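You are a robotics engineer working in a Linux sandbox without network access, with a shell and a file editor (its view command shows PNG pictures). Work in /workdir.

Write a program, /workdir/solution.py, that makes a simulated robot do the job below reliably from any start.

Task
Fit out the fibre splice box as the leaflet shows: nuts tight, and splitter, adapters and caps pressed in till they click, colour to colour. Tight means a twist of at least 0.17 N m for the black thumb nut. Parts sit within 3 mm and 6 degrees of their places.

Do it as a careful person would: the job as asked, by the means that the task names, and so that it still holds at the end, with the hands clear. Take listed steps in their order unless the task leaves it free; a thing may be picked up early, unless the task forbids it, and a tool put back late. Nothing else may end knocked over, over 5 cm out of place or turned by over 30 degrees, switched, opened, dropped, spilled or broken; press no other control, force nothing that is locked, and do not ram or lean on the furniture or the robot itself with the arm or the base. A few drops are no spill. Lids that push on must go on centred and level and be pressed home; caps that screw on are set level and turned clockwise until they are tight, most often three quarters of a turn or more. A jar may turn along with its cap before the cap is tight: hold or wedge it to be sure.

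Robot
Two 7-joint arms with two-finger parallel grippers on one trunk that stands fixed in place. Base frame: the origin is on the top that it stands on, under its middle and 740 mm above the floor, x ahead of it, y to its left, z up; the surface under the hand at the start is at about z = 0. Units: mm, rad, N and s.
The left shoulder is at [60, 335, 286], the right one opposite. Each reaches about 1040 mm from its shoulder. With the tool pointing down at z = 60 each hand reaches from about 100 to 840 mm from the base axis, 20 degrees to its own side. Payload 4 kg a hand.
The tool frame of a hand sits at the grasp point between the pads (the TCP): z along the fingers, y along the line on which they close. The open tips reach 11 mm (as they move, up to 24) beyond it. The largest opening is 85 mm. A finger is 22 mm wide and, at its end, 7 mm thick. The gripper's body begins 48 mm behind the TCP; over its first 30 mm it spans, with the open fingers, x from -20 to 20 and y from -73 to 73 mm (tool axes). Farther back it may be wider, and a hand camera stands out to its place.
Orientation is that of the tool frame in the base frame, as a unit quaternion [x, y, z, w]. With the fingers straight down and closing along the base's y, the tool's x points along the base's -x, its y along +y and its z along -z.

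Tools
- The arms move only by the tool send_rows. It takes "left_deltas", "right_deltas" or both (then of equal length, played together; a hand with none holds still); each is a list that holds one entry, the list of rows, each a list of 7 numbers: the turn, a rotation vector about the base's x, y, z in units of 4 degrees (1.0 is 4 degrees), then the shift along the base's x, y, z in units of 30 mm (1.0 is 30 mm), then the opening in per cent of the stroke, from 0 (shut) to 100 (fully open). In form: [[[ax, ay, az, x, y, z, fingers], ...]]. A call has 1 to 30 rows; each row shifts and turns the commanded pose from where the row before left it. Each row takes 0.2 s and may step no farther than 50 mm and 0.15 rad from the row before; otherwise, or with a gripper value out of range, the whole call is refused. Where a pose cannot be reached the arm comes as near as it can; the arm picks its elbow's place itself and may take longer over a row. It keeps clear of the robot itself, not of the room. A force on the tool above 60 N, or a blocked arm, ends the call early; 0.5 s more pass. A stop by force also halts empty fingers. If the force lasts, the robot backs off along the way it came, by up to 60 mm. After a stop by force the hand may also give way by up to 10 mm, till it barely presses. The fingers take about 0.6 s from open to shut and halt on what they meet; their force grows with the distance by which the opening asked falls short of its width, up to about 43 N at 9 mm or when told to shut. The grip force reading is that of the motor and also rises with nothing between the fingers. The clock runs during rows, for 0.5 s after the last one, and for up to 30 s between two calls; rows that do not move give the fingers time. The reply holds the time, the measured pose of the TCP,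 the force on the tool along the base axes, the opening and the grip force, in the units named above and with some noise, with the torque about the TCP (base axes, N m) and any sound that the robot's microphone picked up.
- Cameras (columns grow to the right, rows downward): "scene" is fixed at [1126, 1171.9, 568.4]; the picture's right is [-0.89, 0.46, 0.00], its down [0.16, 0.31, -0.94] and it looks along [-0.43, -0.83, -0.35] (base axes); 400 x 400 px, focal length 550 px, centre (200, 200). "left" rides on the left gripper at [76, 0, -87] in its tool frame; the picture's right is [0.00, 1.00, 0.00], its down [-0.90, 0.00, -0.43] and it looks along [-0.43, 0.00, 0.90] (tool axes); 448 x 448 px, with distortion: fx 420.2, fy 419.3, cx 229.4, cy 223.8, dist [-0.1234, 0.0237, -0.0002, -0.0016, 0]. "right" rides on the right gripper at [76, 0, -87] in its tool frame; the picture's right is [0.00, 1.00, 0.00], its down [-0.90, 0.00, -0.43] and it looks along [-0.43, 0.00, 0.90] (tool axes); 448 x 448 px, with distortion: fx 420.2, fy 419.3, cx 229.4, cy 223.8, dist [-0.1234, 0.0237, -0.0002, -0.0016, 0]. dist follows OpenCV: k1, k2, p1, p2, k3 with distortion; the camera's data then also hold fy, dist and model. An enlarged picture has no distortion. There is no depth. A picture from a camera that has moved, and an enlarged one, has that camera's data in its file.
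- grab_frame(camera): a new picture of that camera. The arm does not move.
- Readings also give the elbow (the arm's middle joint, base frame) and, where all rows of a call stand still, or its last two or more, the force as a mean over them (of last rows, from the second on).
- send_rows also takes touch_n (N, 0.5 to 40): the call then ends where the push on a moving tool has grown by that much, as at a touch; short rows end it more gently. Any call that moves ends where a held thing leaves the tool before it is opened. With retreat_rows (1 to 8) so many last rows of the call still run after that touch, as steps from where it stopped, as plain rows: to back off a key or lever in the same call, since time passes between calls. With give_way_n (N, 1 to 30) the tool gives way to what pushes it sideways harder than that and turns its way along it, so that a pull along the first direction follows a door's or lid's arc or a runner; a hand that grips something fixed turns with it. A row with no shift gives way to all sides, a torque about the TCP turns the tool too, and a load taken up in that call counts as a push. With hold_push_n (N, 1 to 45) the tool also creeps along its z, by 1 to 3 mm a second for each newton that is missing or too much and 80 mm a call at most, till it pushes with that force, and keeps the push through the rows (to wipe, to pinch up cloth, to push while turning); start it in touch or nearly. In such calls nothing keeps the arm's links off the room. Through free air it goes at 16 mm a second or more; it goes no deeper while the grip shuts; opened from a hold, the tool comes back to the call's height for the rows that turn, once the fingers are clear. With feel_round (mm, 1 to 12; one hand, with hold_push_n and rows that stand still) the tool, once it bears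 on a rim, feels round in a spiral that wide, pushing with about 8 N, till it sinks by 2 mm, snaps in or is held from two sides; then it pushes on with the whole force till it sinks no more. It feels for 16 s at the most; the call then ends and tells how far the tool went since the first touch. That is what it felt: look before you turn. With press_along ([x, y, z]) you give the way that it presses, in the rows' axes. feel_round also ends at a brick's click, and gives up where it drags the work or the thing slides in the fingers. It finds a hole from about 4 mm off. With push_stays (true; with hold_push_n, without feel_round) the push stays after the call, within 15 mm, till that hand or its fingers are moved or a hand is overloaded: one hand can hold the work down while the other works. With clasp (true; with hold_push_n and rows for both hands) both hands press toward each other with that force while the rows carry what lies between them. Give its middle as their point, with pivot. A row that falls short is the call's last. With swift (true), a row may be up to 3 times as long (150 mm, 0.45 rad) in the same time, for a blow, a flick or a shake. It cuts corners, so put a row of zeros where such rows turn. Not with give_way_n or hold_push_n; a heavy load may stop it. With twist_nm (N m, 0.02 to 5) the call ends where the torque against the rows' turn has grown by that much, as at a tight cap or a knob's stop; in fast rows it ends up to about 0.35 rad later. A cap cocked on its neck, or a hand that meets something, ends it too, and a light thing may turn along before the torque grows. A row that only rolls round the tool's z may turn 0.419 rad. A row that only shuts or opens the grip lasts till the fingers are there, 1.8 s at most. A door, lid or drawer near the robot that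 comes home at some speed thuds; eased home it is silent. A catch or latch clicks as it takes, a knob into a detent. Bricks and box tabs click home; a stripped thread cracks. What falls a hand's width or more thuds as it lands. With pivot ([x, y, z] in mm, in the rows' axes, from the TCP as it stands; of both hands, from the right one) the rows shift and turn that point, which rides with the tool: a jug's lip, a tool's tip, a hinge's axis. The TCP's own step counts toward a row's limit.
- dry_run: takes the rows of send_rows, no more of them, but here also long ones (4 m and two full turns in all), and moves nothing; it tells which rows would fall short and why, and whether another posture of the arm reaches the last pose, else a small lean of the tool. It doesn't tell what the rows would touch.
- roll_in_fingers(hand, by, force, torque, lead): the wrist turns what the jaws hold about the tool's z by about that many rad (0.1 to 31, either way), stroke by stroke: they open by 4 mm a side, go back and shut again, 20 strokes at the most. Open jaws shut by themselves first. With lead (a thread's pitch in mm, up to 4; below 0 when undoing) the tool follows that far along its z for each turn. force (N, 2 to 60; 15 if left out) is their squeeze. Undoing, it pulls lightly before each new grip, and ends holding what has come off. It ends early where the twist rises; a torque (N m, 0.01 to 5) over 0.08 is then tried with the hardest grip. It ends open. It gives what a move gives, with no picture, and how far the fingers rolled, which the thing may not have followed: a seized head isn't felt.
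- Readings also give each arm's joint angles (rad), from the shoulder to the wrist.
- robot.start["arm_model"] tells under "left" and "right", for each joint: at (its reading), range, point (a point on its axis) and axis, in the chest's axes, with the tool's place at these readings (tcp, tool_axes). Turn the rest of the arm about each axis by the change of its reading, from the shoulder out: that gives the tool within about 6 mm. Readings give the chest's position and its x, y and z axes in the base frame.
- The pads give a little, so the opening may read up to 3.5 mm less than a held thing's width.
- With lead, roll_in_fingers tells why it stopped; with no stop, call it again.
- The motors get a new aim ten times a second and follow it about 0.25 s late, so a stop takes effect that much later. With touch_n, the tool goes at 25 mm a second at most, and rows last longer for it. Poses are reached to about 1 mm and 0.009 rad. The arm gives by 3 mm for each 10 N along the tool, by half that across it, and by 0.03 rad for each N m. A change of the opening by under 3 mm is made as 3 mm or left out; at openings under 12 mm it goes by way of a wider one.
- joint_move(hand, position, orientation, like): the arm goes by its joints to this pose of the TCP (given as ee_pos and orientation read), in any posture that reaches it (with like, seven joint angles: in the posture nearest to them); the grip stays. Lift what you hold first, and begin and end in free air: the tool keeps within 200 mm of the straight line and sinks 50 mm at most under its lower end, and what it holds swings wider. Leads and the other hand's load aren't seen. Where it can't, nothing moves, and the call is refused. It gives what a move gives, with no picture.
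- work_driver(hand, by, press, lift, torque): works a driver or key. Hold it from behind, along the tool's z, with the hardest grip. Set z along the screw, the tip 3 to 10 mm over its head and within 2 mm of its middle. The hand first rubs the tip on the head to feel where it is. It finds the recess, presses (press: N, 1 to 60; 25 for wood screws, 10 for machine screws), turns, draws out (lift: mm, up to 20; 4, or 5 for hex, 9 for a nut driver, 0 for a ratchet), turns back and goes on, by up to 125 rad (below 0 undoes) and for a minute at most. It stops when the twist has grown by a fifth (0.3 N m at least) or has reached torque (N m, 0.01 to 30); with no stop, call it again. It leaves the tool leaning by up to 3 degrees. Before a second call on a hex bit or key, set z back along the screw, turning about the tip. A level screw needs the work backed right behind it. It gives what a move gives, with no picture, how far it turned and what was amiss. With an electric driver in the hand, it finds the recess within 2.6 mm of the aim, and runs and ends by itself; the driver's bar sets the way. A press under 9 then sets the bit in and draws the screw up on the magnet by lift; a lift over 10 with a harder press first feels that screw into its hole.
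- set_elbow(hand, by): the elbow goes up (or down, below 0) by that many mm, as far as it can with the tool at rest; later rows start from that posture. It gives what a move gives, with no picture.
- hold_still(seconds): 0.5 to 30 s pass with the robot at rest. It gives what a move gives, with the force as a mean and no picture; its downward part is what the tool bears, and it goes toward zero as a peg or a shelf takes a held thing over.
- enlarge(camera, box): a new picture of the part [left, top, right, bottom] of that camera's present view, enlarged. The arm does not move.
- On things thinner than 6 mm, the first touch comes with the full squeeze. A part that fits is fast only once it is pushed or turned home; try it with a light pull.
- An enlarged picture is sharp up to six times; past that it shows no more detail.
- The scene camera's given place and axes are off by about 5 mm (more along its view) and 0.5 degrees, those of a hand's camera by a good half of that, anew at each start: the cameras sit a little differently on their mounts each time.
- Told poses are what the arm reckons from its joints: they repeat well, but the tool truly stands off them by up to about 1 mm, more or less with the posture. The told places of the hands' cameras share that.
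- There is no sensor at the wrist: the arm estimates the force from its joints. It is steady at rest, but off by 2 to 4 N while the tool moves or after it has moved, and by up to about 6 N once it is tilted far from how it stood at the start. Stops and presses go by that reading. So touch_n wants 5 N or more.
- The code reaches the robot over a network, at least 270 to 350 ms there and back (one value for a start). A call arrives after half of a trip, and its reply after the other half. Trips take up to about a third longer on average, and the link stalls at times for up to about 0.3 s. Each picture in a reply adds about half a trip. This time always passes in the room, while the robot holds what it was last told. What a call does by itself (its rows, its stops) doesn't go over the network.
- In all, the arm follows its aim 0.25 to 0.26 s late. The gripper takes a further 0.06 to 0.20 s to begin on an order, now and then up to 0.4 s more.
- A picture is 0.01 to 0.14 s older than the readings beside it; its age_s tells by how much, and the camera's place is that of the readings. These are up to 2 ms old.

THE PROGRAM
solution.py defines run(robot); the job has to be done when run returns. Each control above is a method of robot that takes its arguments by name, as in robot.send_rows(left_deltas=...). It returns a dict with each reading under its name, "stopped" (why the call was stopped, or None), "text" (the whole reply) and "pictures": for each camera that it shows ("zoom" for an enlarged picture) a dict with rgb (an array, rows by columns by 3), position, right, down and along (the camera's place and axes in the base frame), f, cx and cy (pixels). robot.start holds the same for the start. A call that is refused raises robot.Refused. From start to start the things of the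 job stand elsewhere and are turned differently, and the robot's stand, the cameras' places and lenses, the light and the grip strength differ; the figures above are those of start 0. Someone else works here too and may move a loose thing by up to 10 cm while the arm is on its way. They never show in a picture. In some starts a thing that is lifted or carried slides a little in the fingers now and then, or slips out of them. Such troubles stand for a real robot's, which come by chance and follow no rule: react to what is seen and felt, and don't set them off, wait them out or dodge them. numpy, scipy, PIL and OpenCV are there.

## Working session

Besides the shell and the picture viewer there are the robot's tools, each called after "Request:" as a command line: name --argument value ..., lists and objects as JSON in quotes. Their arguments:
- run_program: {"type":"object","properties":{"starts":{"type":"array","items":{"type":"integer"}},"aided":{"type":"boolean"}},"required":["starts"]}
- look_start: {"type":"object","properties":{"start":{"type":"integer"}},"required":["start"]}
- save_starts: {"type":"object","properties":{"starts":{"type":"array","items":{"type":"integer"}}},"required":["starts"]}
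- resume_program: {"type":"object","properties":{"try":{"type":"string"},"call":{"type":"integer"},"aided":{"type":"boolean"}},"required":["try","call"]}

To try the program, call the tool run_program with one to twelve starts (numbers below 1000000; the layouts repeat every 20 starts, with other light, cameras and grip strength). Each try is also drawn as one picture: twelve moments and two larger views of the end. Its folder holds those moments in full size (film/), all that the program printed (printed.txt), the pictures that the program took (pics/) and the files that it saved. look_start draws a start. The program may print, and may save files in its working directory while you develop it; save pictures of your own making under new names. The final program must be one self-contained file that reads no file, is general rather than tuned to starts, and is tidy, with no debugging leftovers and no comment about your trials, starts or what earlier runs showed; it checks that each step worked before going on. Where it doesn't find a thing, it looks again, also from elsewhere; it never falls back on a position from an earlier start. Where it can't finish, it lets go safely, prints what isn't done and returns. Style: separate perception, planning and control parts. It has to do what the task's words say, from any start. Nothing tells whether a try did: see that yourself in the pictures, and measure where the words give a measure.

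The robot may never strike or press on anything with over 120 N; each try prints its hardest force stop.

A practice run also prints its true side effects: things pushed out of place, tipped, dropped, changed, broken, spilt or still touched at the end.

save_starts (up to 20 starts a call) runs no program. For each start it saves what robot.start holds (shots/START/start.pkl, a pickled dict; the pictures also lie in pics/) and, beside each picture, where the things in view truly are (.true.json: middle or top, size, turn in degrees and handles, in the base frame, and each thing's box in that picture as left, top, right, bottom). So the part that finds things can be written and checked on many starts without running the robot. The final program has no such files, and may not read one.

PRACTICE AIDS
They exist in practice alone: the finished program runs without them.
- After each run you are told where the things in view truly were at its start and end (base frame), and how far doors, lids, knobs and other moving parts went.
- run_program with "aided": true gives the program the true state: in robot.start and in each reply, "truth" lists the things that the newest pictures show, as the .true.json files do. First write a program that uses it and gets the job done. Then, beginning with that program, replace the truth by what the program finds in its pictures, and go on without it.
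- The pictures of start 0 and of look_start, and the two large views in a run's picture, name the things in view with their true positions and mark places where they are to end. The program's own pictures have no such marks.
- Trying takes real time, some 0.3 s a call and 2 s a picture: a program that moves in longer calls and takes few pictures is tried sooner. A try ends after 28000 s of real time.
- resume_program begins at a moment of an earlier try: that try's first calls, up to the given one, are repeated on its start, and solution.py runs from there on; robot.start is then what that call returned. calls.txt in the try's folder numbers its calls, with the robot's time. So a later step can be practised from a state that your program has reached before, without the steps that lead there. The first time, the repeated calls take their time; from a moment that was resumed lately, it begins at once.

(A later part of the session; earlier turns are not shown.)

Request:
run_program --starts '[13,82,60,64,68,69,70,72,74,75,78,85]' --aided true

```text
start 13: the program ran to its end; ended at 410 s after 240 calls; force stops 0; side effects: sb nut1 is still touched; picture: runs/025_start13/film.png
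truly, at the start (base frame, mm): splice box base middle [509.0, 73.0, 35.0], turned 90.0 degrees; cable grommet middle [294.0, 345.0, 13.0], turned -63.0 degrees; cable grommet middle [612.0, 365.0, 13.0], turned 162.0 degrees; slack fibre drum middle [660.0, 76.0, 13.0], turned 35.0 degrees; blue splice cassette middle [555.0, -201.0, 6.0], turned 85.0 degrees; orange splice cassette middle [460.0, -221.0, 6.0], turned 100.0 degrees; green splice cassette middle [645.0, -212.0, 6.0], turned 89.0 degrees; cassette cover middle [352.0, -150.0, 9.0], turned 83.0 degrees; blue bulkhead adapter middle [650.0, 165.0, 12.0], turned -46.0 degrees; blue sealing cap middle [292.0, 421.0, 9.0], turned -72.0 degrees; green bulkhead adapter middle [588.0, 429.0, 12.0], turned 59.0 degrees; green sealing cap middle [466.0, 380.0, 9.0], turned 173.0 degrees; red bulkhead adapter middle [403.0, 361.0, 12.0], turned 36.0 degrees; red sealing cap middle [503.0, 337.0, 9.0], turned 14.0 degrees; yellow bulkhead adapter middle [370.0, 3.0, 12.0], turned 160.0 degrees; yellow sealing cap middle [569.0, 364.0, 9.0], turned -68.0 degrees
truly, at the end (base frame, mm): splice box base middle [509.0, 73.0, 35.0], turned 90.0 degrees; cable grommet middle [294.0, 345.0, 13.0], turned -63.0 degrees; cable grommet middle [612.0, 365.0, 13.0], turned 162.0 degrees; slack fibre drum middle [660.0, 76.0, 13.0], turned 35.0 degrees; blue splice cassette middle [457.0, 74.0, 26.0], turned 89.0 degrees; orange splice cassette middle [457.0, 74.0, 38.0], turned 89.0 degrees; green splice cassette middle [457.0, 74.0, 50.0], turned 89.0 degrees; cassette cover middle [457.0, 73.0, 65.0], turned 89.0 degrees; blue bulkhead adapter middle [650.0, 165.0, 12.0], turned -46.0 degrees; blue sealing cap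 middle [292.0, 421.0, 9.0], turned -72.0 degrees; green bulkhead adapter middle [588.0, 429.0, 12.0], turned 59.0 degrees; green sealing cap middle [466.0, 380.0, 9.0], turned 173.0 degrees; red bulkhead adapter middle [403.0, 361.0, 12.0], turned 36.0 degrees; red sealing cap middle [503.0, 337.0, 9.0], turned 14.0 degrees; yellow sealing cap middle [569.0, 364.0, 9.0], turned -68.0 degrees; splitter module middle [663.0, 292.0, 7.0], turned -59.0 degrees
194 Trying again: the thumb nut left the fingers.
226 Trying again: the left arm stopped in row 30 (left hand): the arm was blocked (forearm on something outside); the commanded pose is now the measured one.
228 Trying again: the left arm stopped in row 4 (left hand): the arm was blocked (forearm on something outside); the commanded pose is now the measured one.
230 Trying again: the left arm stopped in row 3 (left hand): the arm was blocked (forearm on something outside); the commanded pose is now the measured one.
230 SKIP thumb nut
238 While leaving: the left arm stopped in row 4 (left hand): the arm was blocked (forearm on something outside); the commanded pose is now the measured one.
238 While leaving: the left hand found no way to [470. 480. 320.].
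240 Not done: thumb nut, drum, splitter, grommet, grommet, blue adapter, green adapter, red adapter, yellow adapter, blue cap, green cap, red cap, yellow cap

start 82: the program ran to its end; ended at 2537 s after 1279 calls; force stops 0; side effects: none; picture: runs/025_start82/film.png
truly, at the start (base frame, mm): splice box base middle [403.0, -78.0, 35.0], turned 45.0 degrees; cable grommet middle [563.0, 141.0, 13.0], turned -137.0 degrees; cable grommet middle [487.0, 174.0, 13.0], turned -153.0 degrees; slack fibre drum middle [440.0, -276.0, 13.0], turned 100.0 degrees; blue splice cassette middle [265.0, -302.0, 6.0], turned 43.0 degrees; orange splice cassette middle [180.0, -244.0, 6.0], turned 46.0 degrees; green splice cassette middle [339.0, -368.0, 6.0], turned 48.0 degrees; cassette cover middle [13.0, -138.0, 9.0], turned 47.0 degrees; blue bulkhead adapter middle [334.0, 68.0, 12.0], turned -33.0 degrees; blue sealing cap middle [611.0, -81.0, 9.0], turned 153.0 degrees; green bulkhead adapter middle [580.0, -127.0, 12.0], turned 179.0 degrees; green sealing cap middle [290.0, 13.0, 9.0], turned 161.0 degrees; red bulkhead adapter middle [215.0, -28.0, 12.0], turned -157.0 degrees; red sealing cap middle [423.0, 154.0, 9.0], turned 100.0 degrees; yellow bulkhead adapter middle [498.0, -187.0, 12.0], turned 160.0 degrees; yellow sealing cap middle [645.0, 280.0, 9.0], turned -65.0 degrees
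truly, at the end (base frame, mm): splice box base middle [403.0, -78.0, 35.0], turned 45.0 degrees; cable grommet middle [508.0, -1.0, 19.0], turned -135.0 degrees; cable grommet middle [374.0, -91.0, 18.0], turned -141.0 degrees; slack fibre drum middle [369.0, -129.0, 19.0], turned -64.0 degrees; blue splice cassette middle [366.0, -40.0, 26.0], turned 45.0 degrees; orange splice cassette middle [367.0, -41.0, 38.0], turned -135.0 degrees; green splice cassette middle [366.0, -41.0, 50.0], turned 45.0 degrees; cassette cover middle [366.0, -41.0, 65.0], turned 45.0 degrees; blue bulkhead adapter middle [397.0, -174.0, 32.0], turned -156.0 degrees; blue sealing cap middle [397.0, -174.0, 47.0], turned -3.0 degrees; green bulkhead adapter middle [431.0, -140.0, 32.0], turned 134.0 degrees; green sealing cap middle [431.0, -140.0, 47.0], turned 154.0 degrees; red bulkhead adapter middle [465.0, -106.0, 32.0], turned -146.0 degrees; red sealing cap middle [465.0, -106.0, 47.0], turned 119.0 degrees; yellow bulkhead adapter middle [499.0, -72.0, 32.0], turned 2.0 degrees; yellow sealing cap middle [499.0, -72.0, 47.0], turned -65.0 degrees
119 Trying again: the orange cassette left the fingers.
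229 Trying again: the thumb nut left the fingers.
298 Trying again: the thumb nut left the fingers.
414 Trying again: the splitter left the fingers.
449 Trying again: the splitter has slid in the fingers.
549 Trying again: the grommet left the fingers.
570 Trying again: the grommet cannot be taken hold of.
620 Trying again: the grommet cannot be taken hold of.
638 Trying again: the grommet cannot be taken hold of.
638 SKIP grommet
685 Trying again: the blue adapter left the fingers.
864 Trying again: the yellow adapter left the fingers.
967 Trying again: the yellow adapter could not be turned the right way.
1136 Trying again: the blue cap left the fingers.
1279 The splice box is fitted out.

start 60: the program ran to its end; ended at 1981 s after 1070 calls; force stops 0; side effects: none; picture: runs/025_start60/film.png
truly, at the start (base frame, mm): splice box base middle [490.0, -20.0, 35.0], turned 90.0 degrees; cable grommet middle [373.0, 197.0, 13.0], turned 169.0 degrees; cable grommet middle [431.0, 420.0, 13.0], turned 7.0 degrees; slack fibre drum middle [653.0, -170.0, 13.0], turned -154.0 degrees; blue splice cassette middle [517.0, -301.0, 6.0], turned 111.0 degrees; orange splice cassette middle [343.0, -122.0, 6.0], turned 99.0 degrees; green splice cassette middle [626.0, -324.0, 6.0], turned 85.0 degrees; cassette cover middle [360.0, -374.0, 9.0], turned -25.0 degrees; blue bulkhead adapter middle [622.0, 415.0, 12.0], turned 14.0 degrees; blue sealing cap middle [506.0, 360.0, 9.0], turned -39.0 degrees; green bulkhead adapter middle [686.0, 60.0, 12.0], turned 21.0 degrees; green sealing cap middle [433.0, 307.0, 9.0], turned -123.0 degrees; red bulkhead adapter middle [628.0, 73.0, 12.0], turned -105.0 degrees; red sealing cap middle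 [630.0, -44.0, 9.0], turned -126.0 degrees; yellow bulkhead adapter middle [336.0, 95.0, 12.0], turned -22.0 degrees; yellow sealing cap middle [600.0, 240.0, 9.0], turned 81.0 degrees
truly, at the end (base frame, mm): splice box base middle [489.0, -20.0, 35.0], turned 90.0 degrees; cable grommet middle [510.0, -149.0, 19.0], turned 90.0 degrees; cable grommet middle [509.0, 107.0, 19.0], turned -90.0 degrees; slack fibre drum middle [502.0, -80.0, 19.0], turned -57.0 degrees; blue splice cassette middle [438.0, -20.0, 26.0], turned 90.0 degrees; orange splice cassette middle [438.0, -21.0, 38.0], turned 90.0 degrees; green splice cassette middle [438.0, -20.0, 50.0], turned 90.0 degrees; cassette cover middle [438.0, -21.0, 65.0], turned 90.0 degrees; blue bulkhead adapter middle [553.0, -92.0, 32.0], turned 30.0 degrees; blue sealing cap middle [553.0, -92.0, 47.0], turned -45.0 degrees; green bulkhead adapter middle [553.0, -44.0, 32.0], turned -148.0 degrees; green sealing cap middle [553.0, -44.0, 47.0], turned -119.0 degrees; red bulkhead adapter middle [553.0, 4.0, 32.0], turned -60.0 degrees; red sealing cap middle [553.0, 4.0, 47.0], turned -152.0 degrees; yellow bulkhead adapter middle [553.0, 52.0, 32.0], turned 126.0 degrees; yellow sealing cap middle [553.0, 52.0, 47.0], turned 150.0 degrees
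203 Trying again: the cover does not go in.
293 Trying again: the thumb nut left the fingers.
412 Trying again: the drum left the fingers.
565 Trying again: the grommet left the fingers.
638 Trying again: the blue adapter left the fingers.
763 Trying again: the red adapter left the fingers.
839 Trying again: the yellow adapter left the fingers.
1019 Trying again: the yellow cap left the fingers.
1070 The splice box is fitted out.

start 64: the program ran to its end; ended at 2196 s after 1067 calls; force stops 0; side effects: none; picture: runs/025_start64/film.png
truly, at the start (base frame, mm): splice box base middle [512.0, -18.0, 35.0], turned 91.0 degrees; cable grommet middle [600.0, 281.0, 13.0], turned -8.0 degrees; cable grommet middle [426.0, 354.0, 13.0], turned -17.0 degrees; slack fibre drum middle [329.0, -23.0, 13.0], turned 55.0 degrees; blue splice cassette middle [543.0, -273.0, 6.0], turned 83.0 degrees; orange splice cassette middle [438.0, -270.0, 6.0], turned 100.0 degrees; green splice cassette middle [636.0, -265.0, 6.0], turned 93.0 degrees; cassette cover middle [256.0, -309.0, 9.0], turned -177.0 degrees; blue bulkhead adapter middle [689.0, 321.0, 12.0], turned 116.0 degrees; blue sealing cap middle [666.0, 424.0, 9.0], turned 162.0 degrees; green bulkhead adapter middle [453.0, 298.0, 12.0], turned 110.0 degrees; green sealing cap middle [424.0, 418.0, 9.0], turned 7.0 degrees; red bulkhead adapter middle [531.0, 345.0, 12.0], turned -160.0 degrees; red sealing cap middle [450.0, 232.0, 9.0], turned 102.0 degrees; yellow bulkhead adapter middle [591.0, 349.0, 12.0], turned -2.0 degrees; yellow sealing cap middle [531.0, 151.0, 9.0], turned 66.0 degrees
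truly, at the end (base frame, mm): splice box base middle [512.0, -21.0, 35.0], turned 91.0 degrees; cable grommet middle [533.0, -148.0, 19.0], turned 91.0 degrees; cable grommet middle [532.0, 107.0, 19.0], turned -90.0 degrees; slack fibre drum middle [525.0, -80.0, 19.0], turned 12.0 degrees; blue splice cassette middle [461.0, -20.0, 26.0], turned 90.0 degrees; orange splice cassette middle [460.0, -21.0, 38.0], turned 91.0 degrees; green splice cassette middle [461.0, -20.0, 50.0], turned 90.0 degrees; cassette cover middle [461.0, -22.0, 65.0], turned 90.0 degrees; blue bulkhead adapter middle [577.0, -92.0, 32.0], turned 79.0 degrees; blue sealing cap middle [577.0, -92.0, 47.0], turned 172.0 degrees; green bulkhead adapter middle [577.0, -44.0, 32.0], turned 86.0 degrees; green sealing cap middle [577.0, -44.0, 47.0], turned 8.0 degrees; red bulkhead adapter middle [560.0, 135.0, 12.0], turned 94.0 degrees; red sealing cap middle [450.0, 232.0, 9.0], turned 102.0 degrees; yellow bulkhead adapter middle [576.0, 52.0, 32.0], turned -6.0 degrees; yellow sealing cap middle [379.0, 269.0, 9.0], turned 12.0 degrees
78 Trying again: the blue cassette has slid in the fingers.
310 Trying again: the splitter left the fingers.
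333 Trying again: the splitter did not come between the fingers.
500 Trying again: the blue adapter left the fingers.
612 Trying again: the green adapter left the fingers.
710 Trying again: the red adapter left the fingers.
738 Trying again: the red adapter did not come between the fingers.
793 Trying again: the red adapter did not come between the fingers.
818 Trying again: the red adapter did not come between the fingers.
818 SKIP red adapter
841 Trying again: the yellow adapter left the fingers.
975 Trying again: the yellow cap cannot be taken hold of.
993 Trying again: the yellow cap cannot be taken hold of.
1031 Trying again: the yellow cap did not come between the fingers.
1061 Trying again: the yellow cap left the fingers.
1061 SKIP yellow cap
1067 The splice box is fitted out.

start 68: the program ran to its end; ended at 2591 s after 1325 calls; force stops 0; side effects: sb red cap on the floor; sb yellow cap on the floor; picture: runs/025_start68/film.png
truly, at the start (base frame, mm): splice box base middle [469.0, -39.0, 35.0], turned 88.0 degrees; cable grommet middle [666.0, 56.0, 13.0], turned -140.0 degrees; cable grommet middle [408.0, 235.0, 13.0], turned -157.0 degrees; slack fibre drum middle [620.0, -43.0, 13.0], turned 55.0 degrees; blue splice cassette middle [538.0, -281.0, 6.0], turned 85.0 degrees; orange splice cassette middle [459.0, -275.0, 6.0], turned 90.0 degrees; green splice cassette middle [636.0, -269.0, 6.0], turned -89.0 degrees; cassette cover middle [235.0, -307.0, 9.0], turned -141.0 degrees; blue bulkhead adapter middle [473.0, 140.0, 12.0], turned -22.0 degrees; blue sealing cap middle [600.0, 52.0, 9.0], turned 78.0 degrees; green bulkhead adapter middle [314.0, 294.0, 12.0], turned -168.0 degrees; green sealing cap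 middle [405.0, 122.0, 9.0], turned -80.0 degrees; red bulkhead adapter middle [323.0, 79.0, 12.0], turned 9.0 degrees; red sealing cap middle [575.0, 227.0, 9.0], turned 164.0 degrees; yellow bulkhead adapter middle [568.0, 318.0, 12.0], turned -167.0 degrees; yellow sealing cap middle [412.0, 356.0, 9.0], turned 134.0 degrees
truly, at the end (base frame, mm): splice box base middle [468.0, -39.0, 35.0], turned 88.0 degrees; cable grommet middle [482.0, -168.0, 19.0], turned -92.0 degrees; cable grommet middle [493.0, 88.0, 19.0], turned -92.0 degrees; slack fibre drum middle [477.0, -99.0, 19.0], turned 9.0 degrees; blue splice cassette middle [416.0, -36.0, 26.0], turned 88.0 degrees; orange splice cassette middle [416.0, -36.0, 38.0], turned 88.0 degrees; green splice cassette middle [416.0, -36.0, 50.0], turned -93.0 degrees; cassette cover middle [416.0, -37.0, 65.0], turned -93.0 degrees; blue bulkhead adapter middle [529.0, -114.0, 32.0], turned -85.0 degrees; blue sealing cap middle [529.0, -114.0, 47.0], turned 49.0 degrees; green bulkhead adapter middle [531.0, -66.0, 32.0], turned 33.0 degrees; green sealing cap middle [531.0, -66.0, 47.0], turned -46.0 degrees; red bulkhead adapter middle [533.0, -18.0, 32.0], turned 146.0 degrees; red sealing cap middle [1345.0, -599.0, -730.0], turned -83.0 degrees; yellow bulkhead adapter middle [535.0, 30.0, 32.0], turned 87.0 degrees; yellow sealing cap middle [-576.0, -696.0, -730.0], turned -90.0 degrees
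140 Trying again: the green cassette left the fingers.
281 Trying again: the thumb nut left the fingers.
320 Trying again: the thumb nut has slid in the fingers.
367 Trying again: the thumb nut left the fingers.
504 Trying again: the grommet left the fingers.
600 Trying again: the blue adapter left the fingers.
680 Trying again: the green adapter left the fingers.
755 Trying again: the red adapter has slid in the fingers.
845 Trying again: the yellow adapter left the fingers.
881 Trying again: the yellow adapter has slid in the fingers.
1050 Trying again: the red cap left the fingers.
1097 Trying again: the red cap was not found.
1140 Trying again: the red cap was not found.
1171 Trying again: the red cap was not found.
1171 SKIP red cap
1192 Trying again: the yellow cap left the fingers.
1247 Trying again: the yellow cap was not found.
1278 Trying again: the yellow cap was not found.
1321 Trying again: the yellow cap was not found.
1321 SKIP yellow cap
1325 The splice box is fitted out.

start 69: the program ran to its end; ended at 2546 s after 1249 calls; force stops 0; side effects: none; picture: runs/025_start69/film.png
truly, at the start (base frame, mm): splice box base middle [410.0, 42.0, 35.0], turned -95.0 degrees; cable grommet middle [643.0, 358.0, 13.0], turned 125.0 degrees; cable grommet middle [501.0, 305.0, 13.0], turned -145.0 degrees; slack fibre drum middle [557.0, -92.0, 13.0], turned -6.0 degrees; blue splice cassette middle [541.0, -222.0, 6.0], turned -98.0 degrees; orange splice cassette middle [447.0, -232.0, 6.0], turned 99.0 degrees; green splice cassette middle [632.0, -233.0, 6.0], turned 91.0 degrees; cassette cover middle [353.0, -251.0, 9.0], turned -82.0 degrees; blue bulkhead adapter middle [528.0, 462.0, 12.0], turned 80.0 degrees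; blue sealing cap middle [540.0, 376.0, 9.0], turned -66.0 degrees; green bulkhead adapter middle [567.0, 44.0, 12.0], turned 143.0 degrees; green sealing cap middle [350.0, 364.0, 9.0], turned 100.0 degrees; red bulkhead adapter middle [336.0, 258.0, 12.0], turned 20.0 degrees; red sealing cap middle [674.0, 208.0, 9.0], turned 28.0 degrees; yellow bulkhead adapter middle [403.0, 342.0, 12.0], turned -149.0 degrees; yellow sealing cap middle [394.0, 424.0, 9.0], turned 103.0 degrees
truly, at the end (base frame, mm): splice box base middle [410.0, 42.0, 35.0], turned -95.0 degrees; cable grommet middle [378.0, -83.0, 19.0], turned -94.0 degrees; cable grommet middle [402.0, 172.0, 19.0], turned -95.0 degrees; slack fibre drum middle [404.0, 103.0, 19.0], turned 83.0 degrees; blue splice cassette middle [463.0, 38.0, 26.0], turned -95.0 degrees; orange splice cassette middle [462.0, 38.0, 38.0], turned 85.0 degrees; green splice cassette middle [462.0, 38.0, 50.0], turned 85.0 degrees; cassette cover middle [462.0, 38.0, 65.0], turned -95.0 degrees; blue bulkhead adapter middle [353.0, 120.0, 32.0], turned 91.0 degrees; blue sealing cap middle [353.0, 120.0, 47.0], turned -34.0 degrees; green bulkhead adapter middle [349.0, 72.0, 32.0], turned -163.0 degrees; green sealing cap middle [349.0, 72.0, 47.0], turned 100.0 degrees; red bulkhead adapter middle [344.0, 24.0, 32.0], turned 106.0 degrees; red sealing cap middle [344.0, 24.0, 47.0], turned -148.0 degrees; yellow bulkhead adapter middle [340.0, -24.0, 32.0], turned -169.0 degrees; yellow sealing cap middle [340.0, -24.0, 47.0], turned 127.0 degrees
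159 Trying again: the cover left the fingers.
256 Trying again: the thumb nut left the fingers.
405 Trying again: the splitter left the fingers.
496 Trying again: the grommet left the fingers.
593 Trying again: the blue adapter left the fingers.
691 Trying again: the green adapter left the fingers.
772 Trying again: the red adapter left the fingers.
864 Trying again: the yellow adapter left the fingers.
890 Trying again: the yellow adapter did not come between the fingers.
1056 Trying again: the red cap left the fingers.
1101 Trying again: the red cap did not come between the fingers.
1249 The splice box is fitted out.

start 70: the program ran to its end; ended at 2311 s after 1196 calls; force stops 0; side effects: none; picture: runs/025_start70/film.png
truly, at the start (base frame, mm): splice box base middle [554.0, -3.0, 35.0], turned 83.0 degrees; cable grommet middle [370.0, 231.0, 13.0], turned 89.0 degrees; cable grommet middle [198.0, 236.0, 13.0], turned -40.0 degrees; slack fibre drum middle [376.0, -129.0, 13.0], turned 41.0 degrees; blue splice cassette middle [551.0, -251.0, 6.0], turned 91.0 degrees; orange splice cassette middle [408.0, -234.0, 6.0], turned -17.0 degrees; green splice cassette middle [626.0, -274.0, 6.0], turned 89.0 degrees; cassette cover middle [414.0, -366.0, 9.0], turned -157.0 degrees; blue bulkhead adapter middle [253.0, 381.0, 12.0], turned 129.0 degrees; blue sealing cap middle [656.0, 325.0, 9.0], turned 1.0 degrees; green bulkhead adapter middle [583.0, 254.0, 12.0], turned 155.0 degrees; green sealing cap middle [336.0, 118.0, 9.0], turned 124.0 degrees; red bulkhead adapter middle [655.0, 258.0, 12.0], turned -110.0 degrees; red sealing cap middle [603.0, 343.0, 9.0], turned -14.0 degrees; yellow bulkhead adapter middle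 [582.0, 406.0, 12.0], turned 142.0 degrees; yellow sealing cap middle [460.0, 255.0, 9.0], turned 130.0 degrees
truly, at the end (base frame, mm): splice box base middle [554.0, -4.0, 35.0], turned 83.0 degrees; cable grommet middle [558.0, -134.0, 19.0], turned -97.0 degrees; cable grommet middle [588.0, 121.0, 19.0], turned -97.0 degrees; slack fibre drum middle [559.0, -64.0, 19.0], turned -179.0 degrees; blue splice cassette middle [503.0, 3.0, 26.0], turned 83.0 degrees; orange splice cassette middle [503.0, 3.0, 38.0], turned 83.0 degrees; green splice cassette middle [503.0, 3.0, 50.0], turned 83.0 degrees; cassette cover middle [503.0, 2.0, 65.0], turned -97.0 degrees; blue sealing cap middle [609.0, -83.0, 47.0], turned 28.0 degrees; green bulkhead adapter middle [615.0, -35.0, 32.0], turned 150.0 degrees; green sealing cap middle [615.0, -35.0, 47.0], turned 92.0 degrees; red bulkhead adapter middle [612.0, 99.0, 18.0], turned 57.0 degrees; red sealing cap middle [603.0, 343.0, 9.0], turned -14.0 degrees; yellow bulkhead adapter middle [626.0, 60.0, 32.0], turned 24.0 degrees; yellow sealing cap middle [626.0, 60.0, 47.0], turned 176.0 degrees; splitter module middle [570.0, 35.0, 16.0], turned 83.0 degrees
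108 Trying again: the orange cassette left the fingers.
257 Trying again: the thumb nut left the fingers.
285 Trying again: the thumb nut cannot be taken hold of.
329 Trying again: the thumb nut did not come between the fingers.
363 Trying again: the thumb nut did not come between the fingers.
363 SKIP thumb nut
386 Trying again: the drum left the fingers.
457 Trying again: the splitter left the fingers.
541 Trying again: the grommet left the fingers.
631 Trying again: the grommet left the fingers.
797 Trying again: the green adapter left the fingers.
880 Trying again: the red adapter left the fingers.
910 Trying again: the red adapter left the fingers.
968 Trying again: the red adapter did not come between the fingers.
991 Trying again: the red adapter did not come between the fingers.
991 SKIP red adapter
1028 Trying again: the yellow adapter left the fingers.
1196 The splice box is fitted out.

start 72: the program ran to its end; ended at 2401 s after 1225 calls; force stops 0; side effects: sb green adapter on the floor; sb red cap on the floor; picture: runs/025_start72/film.png
truly, at the start (base frame, mm): splice box base middle [484.0, -84.0, 35.0], turned 90.0 degrees; cable grommet middle [459.0, 273.0, 13.0], turned 100.0 degrees; cable grommet middle [566.0, 368.0, 13.0], turned -43.0 degrees; slack fibre drum middle [644.0, 25.0, 13.0], turned 28.0 degrees; blue splice cassette middle [556.0, -355.0, 6.0], turned 92.0 degrees; orange splice cassette middle [434.0, -369.0, 6.0], turned 96.0 degrees; green splice cassette middle [646.0, -302.0, 6.0], turned 88.0 degrees; cassette cover middle [254.0, -292.0, 9.0], turned -86.0 degrees; blue bulkhead adapter middle [568.0, 277.0, 12.0], turned -115.0 degrees; blue sealing cap middle [334.0, -148.0, 9.0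], turned -28.0 degrees; green bulkhead adapter middle [293.0, 246.0, 12.0], turned -119.0 degrees; green sealing cap middle [361.0, 193.0, 9.0], turned -157.0 degrees; red bulkhead adapter middle [336.0, -3.0, 12.0], turned 32.0 degrees; red sealing cap middle [657.0, 191.0, 9.0], turned 30.0 degrees; yellow bulkhead adapter middle [636.0, -48.0, 12.0], turned -65.0 degrees; yellow sealing cap middle [597.0, 165.0, 9.0], turned 36.0 degrees
truly, at the end (base frame, mm): splice box base middle [484.0, -84.0, 35.0], turned 90.0 degrees; cable grommet middle [505.0, -213.0, 19.0], turned 90.0 degrees; cable grommet middle [503.0, 44.0, 19.0], turned -90.0 degrees; slack fibre drum middle [497.0, -145.0, 19.0], turned 56.0 degrees; blue splice cassette middle [433.0, -84.0, 26.0], turned 91.0 degrees; orange splice cassette middle [433.0, -84.0, 38.0], turned 90.0 degrees; green splice cassette middle [431.0, -84.0, 50.0], turned 90.0 degrees; cassette cover middle [433.0, -85.0, 65.0], turned -90.0 degrees; blue bulkhead adapter middle [548.0, -156.0, 32.0], turned -141.0 degrees; blue sealing cap middle [548.0, -156.0, 47.0], turned 59.0 degrees; green sealing cap middle [361.0, 193.0, 9.0], turned -157.0 degrees; red bulkhead adapter middle [548.0, -60.0, 32.0], turned 103.0 degrees; red sealing cap middle [396.0, 504.0, -730.0], turned -90.0 degrees; yellow bulkhead adapter middle [547.0, -12.0, 32.0], turned 59.0 degrees; yellow sealing cap middle [547.0, -12.0, 47.0], turned 94.0 degrees; splitter module middle [495.0, -44.0, 16.0], turned 90.0 degrees
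107 Trying again: the orange cassette left the fingers.
226 Trying again: the thumb nut left the fingers.
331 Trying again: the thumb nut left the fingers.
458 Trying again: the splitter left the fingers.
525 Trying again: the grommet did not come between the fingers.
581 Trying again: the grommet left the fingers.
717 Trying again: the green adapter left the fingers.
762 Trying again: the green adapter was not found.
805 Trying again: the green adapter was not found.
836 Trying again: the green adapter was not found.
836 SKIP green adapter
856 Trying again: the red adapter left the fingers.
946 Trying again: the yellow adapter left the fingers.
1056 Trying again: the red cap left the fingers.
1115 Trying again: the red cap was not found.
1146 Trying again: the red cap was not found.
1189 Trying again: the red cap was not found.
1189 SKIP red cap
1225 The splice box is fitted out.

start 74: the program ran to its end; ended at 2510 s after 1291 calls; force stops 0; side effects: none; picture: runs/025_start74/film.png
truly, at the start (base frame, mm): splice box base middle [489.0, -42.0, 35.0], turned 96.0 degrees; cable grommet middle [291.0, 177.0, 13.0], turned 169.0 degrees; cable grommet middle [416.0, 279.0, 13.0], turned -140.0 degrees; slack fibre drum middle [650.0, -6.0, 13.0], turned -131.0 degrees; blue splice cassette middle [547.0, -275.0, 6.0], turned 90.0 degrees; orange splice cassette middle [426.0, -296.0, 6.0], turned 95.0 degrees; green splice cassette middle [629.0, -317.0, 6.0], turned 85.0 degrees; cassette cover middle [268.0, -322.0, 9.0], turned 3.0 degrees; blue bulkhead adapter middle [339.0, 106.0, 12.0], turned -45.0 degrees; blue sealing cap middle [516.0, 371.0, 9.0], turned -101.0 degrees; green bulkhead adapter middle [650.0, 127.0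, 12.0], turned 29.0 degrees; green sealing cap middle [324.0, 312.0, 9.0], turned 20.0 degrees; red bulkhead adapter middle [399.0, 334.0, 12.0], turned 139.0 degrees; red sealing cap middle [580.0, 126.0, 9.0], turned 72.0 degrees; yellow bulkhead adapter middle [311.0, -76.0, 12.0], turned -101.0 degrees; yellow sealing cap middle [357.0, 182.0, 9.0], turned -121.0 degrees
truly, at the end (base frame, mm): splice box base middle [489.0, -42.0, 35.0], turned 96.0 degrees; cable grommet middle [522.0, -167.0, 19.0], turned -84.0 degrees; cable grommet middle [496.0, 88.0, 19.0], turned -84.0 degrees; slack fibre drum middle [507.0, -100.0, 19.0], turned -174.0 degrees; blue splice cassette middle [437.0, -46.0, 26.0], turned -85.0 degrees; orange splice cassette middle [437.0, -46.0, 38.0], turned 96.0 degrees; green splice cassette middle [438.0, -48.0, 50.0], turned 96.0 degrees; cassette cover middle [437.0, -47.0, 65.0], turned 96.0 degrees; blue bulkhead adapter middle [560.0, -107.0, 32.0], turned -177.0 degrees; blue sealing cap middle [560.0, -107.0, 47.0], turned -113.0 degrees; green bulkhead adapter middle [555.0, -59.0, 32.0], turned -132.0 degrees; green sealing cap middle [555.0, -59.0, 47.0], turned -6.0 degrees; red bulkhead adapter middle [550.0, -12.0, 32.0], turned 158.0 degrees; red sealing cap middle [550.0, -12.0, 47.0], turned 108.0 degrees; yellow bulkhead adapter middle [546.0, 36.0, 32.0], turned -39.0 degrees; yellow sealing cap middle [546.0, 36.0, 47.0], turned -124.0 degrees
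76 Trying again: the blue cassette did not come between the fingers.
156 Trying again: the green cassette left the fingers.
256 Trying again: the thumb nut left the fingers.
326 Trying again: the thumb nut left the fingers.
365 Trying again: the thumb nut has slid in the fingers.
411 Trying again: the thumb nut left the fingers.
501 Trying again: the splitter left the fingers.
609 Trying again: the grommet left the fingers.
705 Trying again: the blue adapter left the fingers.
756 Trying again: the blue adapter left the fingers.
856 Trying again: the green adapter left the fingers.
931 Trying again: the red adapter left the fingers.
1011 Trying again: the yellow adapter has slid in the fingers.
1055 Trying again: the yellow adapter left the fingers.
1106 Trying again: the yellow adapter did not come between the fingers.
1291 The splice box is fitted out.

start 75: the program ran to its end; ended at 2200 s after 1105 calls; force stops 0; side effects: none; picture: runs/025_start75/film.png
truly, at the start (base frame, mm): splice box base middle [480.0, 12.0, 35.0], turned 88.0 degrees; cable grommet middle [559.0, 466.0, 13.0], turned 69.0 degrees; cable grommet middle [304.0, 184.0, 13.0], turned -43.0 degrees; slack fibre drum middle [644.0, 93.0, 13.0], turned 146.0 degrees; blue splice cassette middle [557.0, -254.0, 6.0], turned 94.0 degrees; orange splice cassette middle [447.0, -272.0, 6.0], turned 78.0 degrees; green splice cassette middle [645.0, -233.0, 6.0], turned 81.0 degrees; cassette cover middle [287.0, -269.0, 9.0], turned -17.0 degrees; blue bulkhead adapter middle [325.0, -9.0, 12.0], turned -171.0 degrees; blue sealing cap middle [352.0, 163.0, 9.0], turned -110.0 degrees; green bulkhead adapter middle [559.0, 295.0, 12.0], turned -3.0 degrees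; green sealing cap middle [677.0, 266.0, 9.0], turned -175.0 degrees; red bulkhead adapter middle [341.0, 451.0, 12.0], turned -174.0 degrees; red sealing cap middle [376.0, 333.0, 9.0], turned 52.0 degrees; yellow bulkhead adapter middle [670.0, 25.0, 12.0], turned 50.0 degrees; yellow sealing cap middle [494.0, 332.0, 9.0], turned 41.0 degrees
truly, at the end (base frame, mm): splice box base middle [480.0, 11.0, 35.0], turned 87.0 degrees; cable grommet middle [505.0, 138.0, 19.0], turned 87.0 degrees; cable grommet middle [495.0, -117.0, 19.0], turned 87.0 degrees; slack fibre drum middle [489.0, -49.0, 19.0], turned -110.0 degrees; blue splice cassette middle [428.0, 14.0, 26.0], turned 88.0 degrees; orange splice cassette middle [429.0, 15.0, 38.0], turned -93.0 degrees; green splice cassette middle [429.0, 15.0, 50.0], turned 88.0 degrees; cassette cover middle [429.0, 14.0, 65.0], turned 87.0 degrees; blue bulkhead adapter middle [541.0, -63.0, 32.0], turned -151.0 degrees; blue sealing cap middle [541.0, -63.0, 47.0], turned -86.0 degrees; green bulkhead adapter middle [543.0, -15.0, 32.0], turned -34.0 degrees; green sealing cap middle [543.0, -15.0, 47.0], turned -161.0 degrees; red bulkhead adapter middle [545.0, 33.0, 32.0], turned -14.0 degrees; red sealing cap middle [545.0, 33.0, 47.0], turned 54.0 degrees; yellow bulkhead adapter middle [547.0, 81.0, 32.0], turned -161.0 degrees; yellow sealing cap middle [547.0, 80.0, 47.0], turned 41.0 degrees
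104 Trying again: the orange cassette did not come between the fingers.
213 Trying again: the thumb nut left the fingers.
359 Trying again: the splitter left the fingers.
558 Trying again: the green adapter left the fingers.
653 Trying again: the red adapter left the fingers.
693 Trying again: the red adapter did not come between the fingers.
739 Trying again: the red adapter did not come between the fingers.
820 Trying again: the yellow adapter left the fingers.
854 Trying again: the yellow adapter has slid in the fingers.
964 Trying again: the blue cap left the fingers.
1105 The splice box is fitted out.

start 78: the program ran to its end; ended at 2758 s after 1445 calls; force stops 0; side effects: none; picture: runs/025_start78/film.png
truly, at the start (base frame, mm): splice box base middle [477.0, -83.0, 35.0], turned 82.0 degrees; cable grommet middle [359.0, 349.0, 13.0], turned 29.0 degrees; cable grommet middle [547.0, 238.0, 13.0], turned -37.0 degrees; slack fibre drum middle [670.0, -200.0, 13.0], turned -95.0 degrees; blue splice cassette middle [541.0, -331.0, 6.0], turned 92.0 degrees; orange splice cassette middle [441.0, -356.0, 6.0], turned 96.0 degrees; green splice cassette middle [622.0, -348.0, 6.0], turned 91.0 degrees; cassette cover middle [234.0, -343.0, 9.0], turned -171.0 degrees; blue bulkhead adapter middle [326.0, 94.0, 12.0], turned -163.0 degrees; blue sealing cap middle [337.0, 247.0, 9.0], turned -75.0 degrees; green bulkhead adapter middle [629.0, -56.0, 12.0], turned 23.0 degrees; green sealing cap middle [593.0, 271.0, 9.0], turned -153.0 degrees; red bulkhead adapter middle [318.0, -68.0, 12.0], turned -24.0 degrees; red sealing cap middle [330.0, 171.0, 9.0], turned 131.0 degrees; yellow bulkhead adapter middle [657.0,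 -126.0, 12.0], turned -44.0 degrees; yellow sealing cap middle [614.0, 182.0, 9.0], turned -3.0 degrees
truly, at the end (base frame, mm): splice box base middle [476.0, -82.0, 35.0], turned 81.0 degrees; cable grommet middle [516.0, 42.0, 19.0], turned 81.0 degrees; cable grommet middle [476.0, -211.0, 19.0], turned -99.0 degrees; slack fibre drum middle [478.0, -143.0, 19.0], turned -143.0 degrees; blue splice cassette middle [425.0, -73.0, 26.0], turned -99.0 degrees; orange splice cassette middle [424.0, -73.0, 38.0], turned 81.0 degrees; green splice cassette middle [425.0, -73.0, 50.0], turned 81.0 degrees; cassette cover middle [424.0, -74.0, 65.0], turned -99.0 degrees; blue bulkhead adapter middle [528.0, -163.0, 32.0], turned -147.0 degrees; blue sealing cap middle [528.0, -163.0, 47.0], turned 9.0 degrees; green bulkhead adapter middle [535.0, -115.0, 32.0], turned 138.0 degrees; green sealing cap middle [470.0, -45.0, 16.0], turned -157.0 degrees; red bulkhead adapter middle [542.0, -68.0, 32.0], turned -144.0 degrees; red sealing cap middle [542.0, -68.0, 47.0], turned -168.0 degrees; yellow bulkhead adapter middle [550.0, -20.0, 31.0], turned -174.0 degrees; yellow sealing cap middle [550.0, -20.0, 47.0], turned -6.0 degrees
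183 Trying again: the thumb nut left the fingers.
215 Trying again: the thumb nut has slid in the fingers.
294 Trying again: the thumb nut did not come between the fingers.
324 Trying again: the thumb nut left the fingers.
453 Trying again: the splitter left the fingers.
477 Trying again: the splitter did not come between the fingers.
533 Trying again: the splitter did not come between the fingers.
555 Trying again: the splitter cannot be taken hold of.
555 SKIP splitter
576 Trying again: the grommet left the fingers.
650 Trying again: the grommet does not go in.
783 Trying again: the blue adapter left the fingers.
955 Trying again: the yellow adapter left the fingers.
1031 Trying again: the blue cap left the fingers.
1112 Trying again: the green cap left the fingers.
1166 Trying again: the green cap left the fingers.
1218 Trying again: the green cap left the fingers.
1238 Trying again: the green cap cannot be taken hold of.
1238 SKIP green cap
1259 Trying again: the red cap left the fingers.
1307 Trying again: the left arm out of reach.
1445 The splice box is fitted out.

start 85: the program ran to its end; ended at 443 s after 257 calls; force stops 0; side effects: none; picture: runs/025_start85/film.png
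truly, at the start (base frame, mm): splice box base middle [505.0, 59.0, 35.0], turned 90.0 degrees; cable grommet middle [362.0, 415.0, 13.0], turned 57.0 degrees; cable grommet middle [461.0, 385.0, 13.0], turned -9.0 degrees; slack fibre drum middle [650.0, 128.0, 13.0], turned -98.0 degrees; blue splice cassette middle [548.0, -209.0, 6.0], turned 86.0 degrees; orange splice cassette middle [428.0, -162.0, 6.0], turned 88.0 degrees; green splice cassette middle [643.0, -210.0, 6.0], turned 76.0 degrees; cassette cover middle [352.0, -74.0, 9.0], turned -91.0 degrees; blue bulkhead adapter middle [329.0, 215.0, 12.0], turned -55.0 degrees; blue sealing cap middle [385.0, 371.0, 9.0], turned 35.0 degrees; green bulkhead adapter middle [435.0, 519.0, 12.0], turned -134.0 degrees; green sealing cap middle [436.0, 468.0, 9.0], turned -138.0 degrees; red bulkhead adapter middle [260.0, 282.0, 12.0], turned 61.0 degrees; red sealing cap middle [672.0, 277.0, 9.0], turned -19.0 degrees; yellow bulkhead adapter middle [553.0, 310.0, 12.0], turned -162.0 degrees; yellow sealing cap middle [643.0, 0.0, 9.0], turned 64.0 degrees
truly, at the end (base frame, mm): 
160 Trying again: the cover left the fingers.
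190 Trying again: the cover did not come between the fingers.
226 Trying again: the cover did not come between the fingers.
251 Trying again: the cover did not come between the fingers.
251 SKIP cover
257 Not done: thumb nut, thumb nut, drum, splitter, grommet, grommet, blue adapter, green adapter, red adapter, yellow adapter, blue cap, green cap, red cap, yellow cap
```

```bash
cd /workdir && ls && ls dev runs | head -100 && wc -l src/*.py && cat dev/build.sh dev/lg.sh
```

```text
dev
pics
runs
shots
solution.py
src
start0
dev:
a.py
b.py
build.sh
cal0.pkl
cal1.pkl
cases.pk
col.py
debug.py
e.py
ed.py
found
lg.sh
lib.py
m1.py
m2.py
m3.py
m4.py
meas.py
mini.py
mkcases.py
mont.py
show.py
show2.py
src_020
src_021
src_022
src_024
sv.py
t1.py
t10.py
t11.py
t12.py
t13.py
t14.py
t15.py
t16.py
t17.py
t18.py
t19.py
t2.py
t20.py
t21.py
t22.py
t3.py
t4.py
t5.py
t6.py
t7.py
t8.py
t9.py
tmp_motion.py
x_drop.py
x_pos.py
x_press.py
x_sub.py

runs:
002_start1
003_start0
004_start0
005_start0
006_start0
007_start0
008_start2
008_start5
009_start1
009_start10
009_start13
009_start14
009_start18
009_start19
009_start2
009_start5
009_start7
009_start9
010_start0
011_start0
012_start0
013_start0
014_start0
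015_start0
015_start1
016_start0
017_start2
017_start3
017_start4
017_start5
017_start6
017_start7
018_start4
019_start21
019_start22
019_start23
019_start26
019_start27
019_start28
019_start31
019_start32
019_start35
    94 src/00_head.py
   241 src/10_shapes.py
   634 src/20_perception.py
   395 src/30_planning.py
   681 src/40_control.py
  2045 total
#!/bin/bash
cd /workdir
if [ "$1" = final ]; then cat src/*.py > solution.py; else cat src/*.py dev/debug.py $1 > solution.py; fi
python3 -c "import ast;ast.parse(open('solution.py').read())" && wc -l solution.py
#!/bin/bash
# lg.sh RUN FROM TO : log lines between call numbers
f=$(ls -d /workdir/runs/$1* | head -1)/log.txt
awk -v a=${2:-0} -v b=${3:-99999} '{ if ($1 ~ /^[0-9]+$/) n=$1; if (n>=a && n<=b) print }' $f | sed -e 's/the force on the tool changed by as much as was asked; the commanded pose now lies on the row.s line, as far along as the tool got/TOUCH/' -e "s/'press_along': \[0, 0, -1\]//" -e 's/ (right hand)//; s/ (left hand)//' | cut -c1-${W:-330}
```

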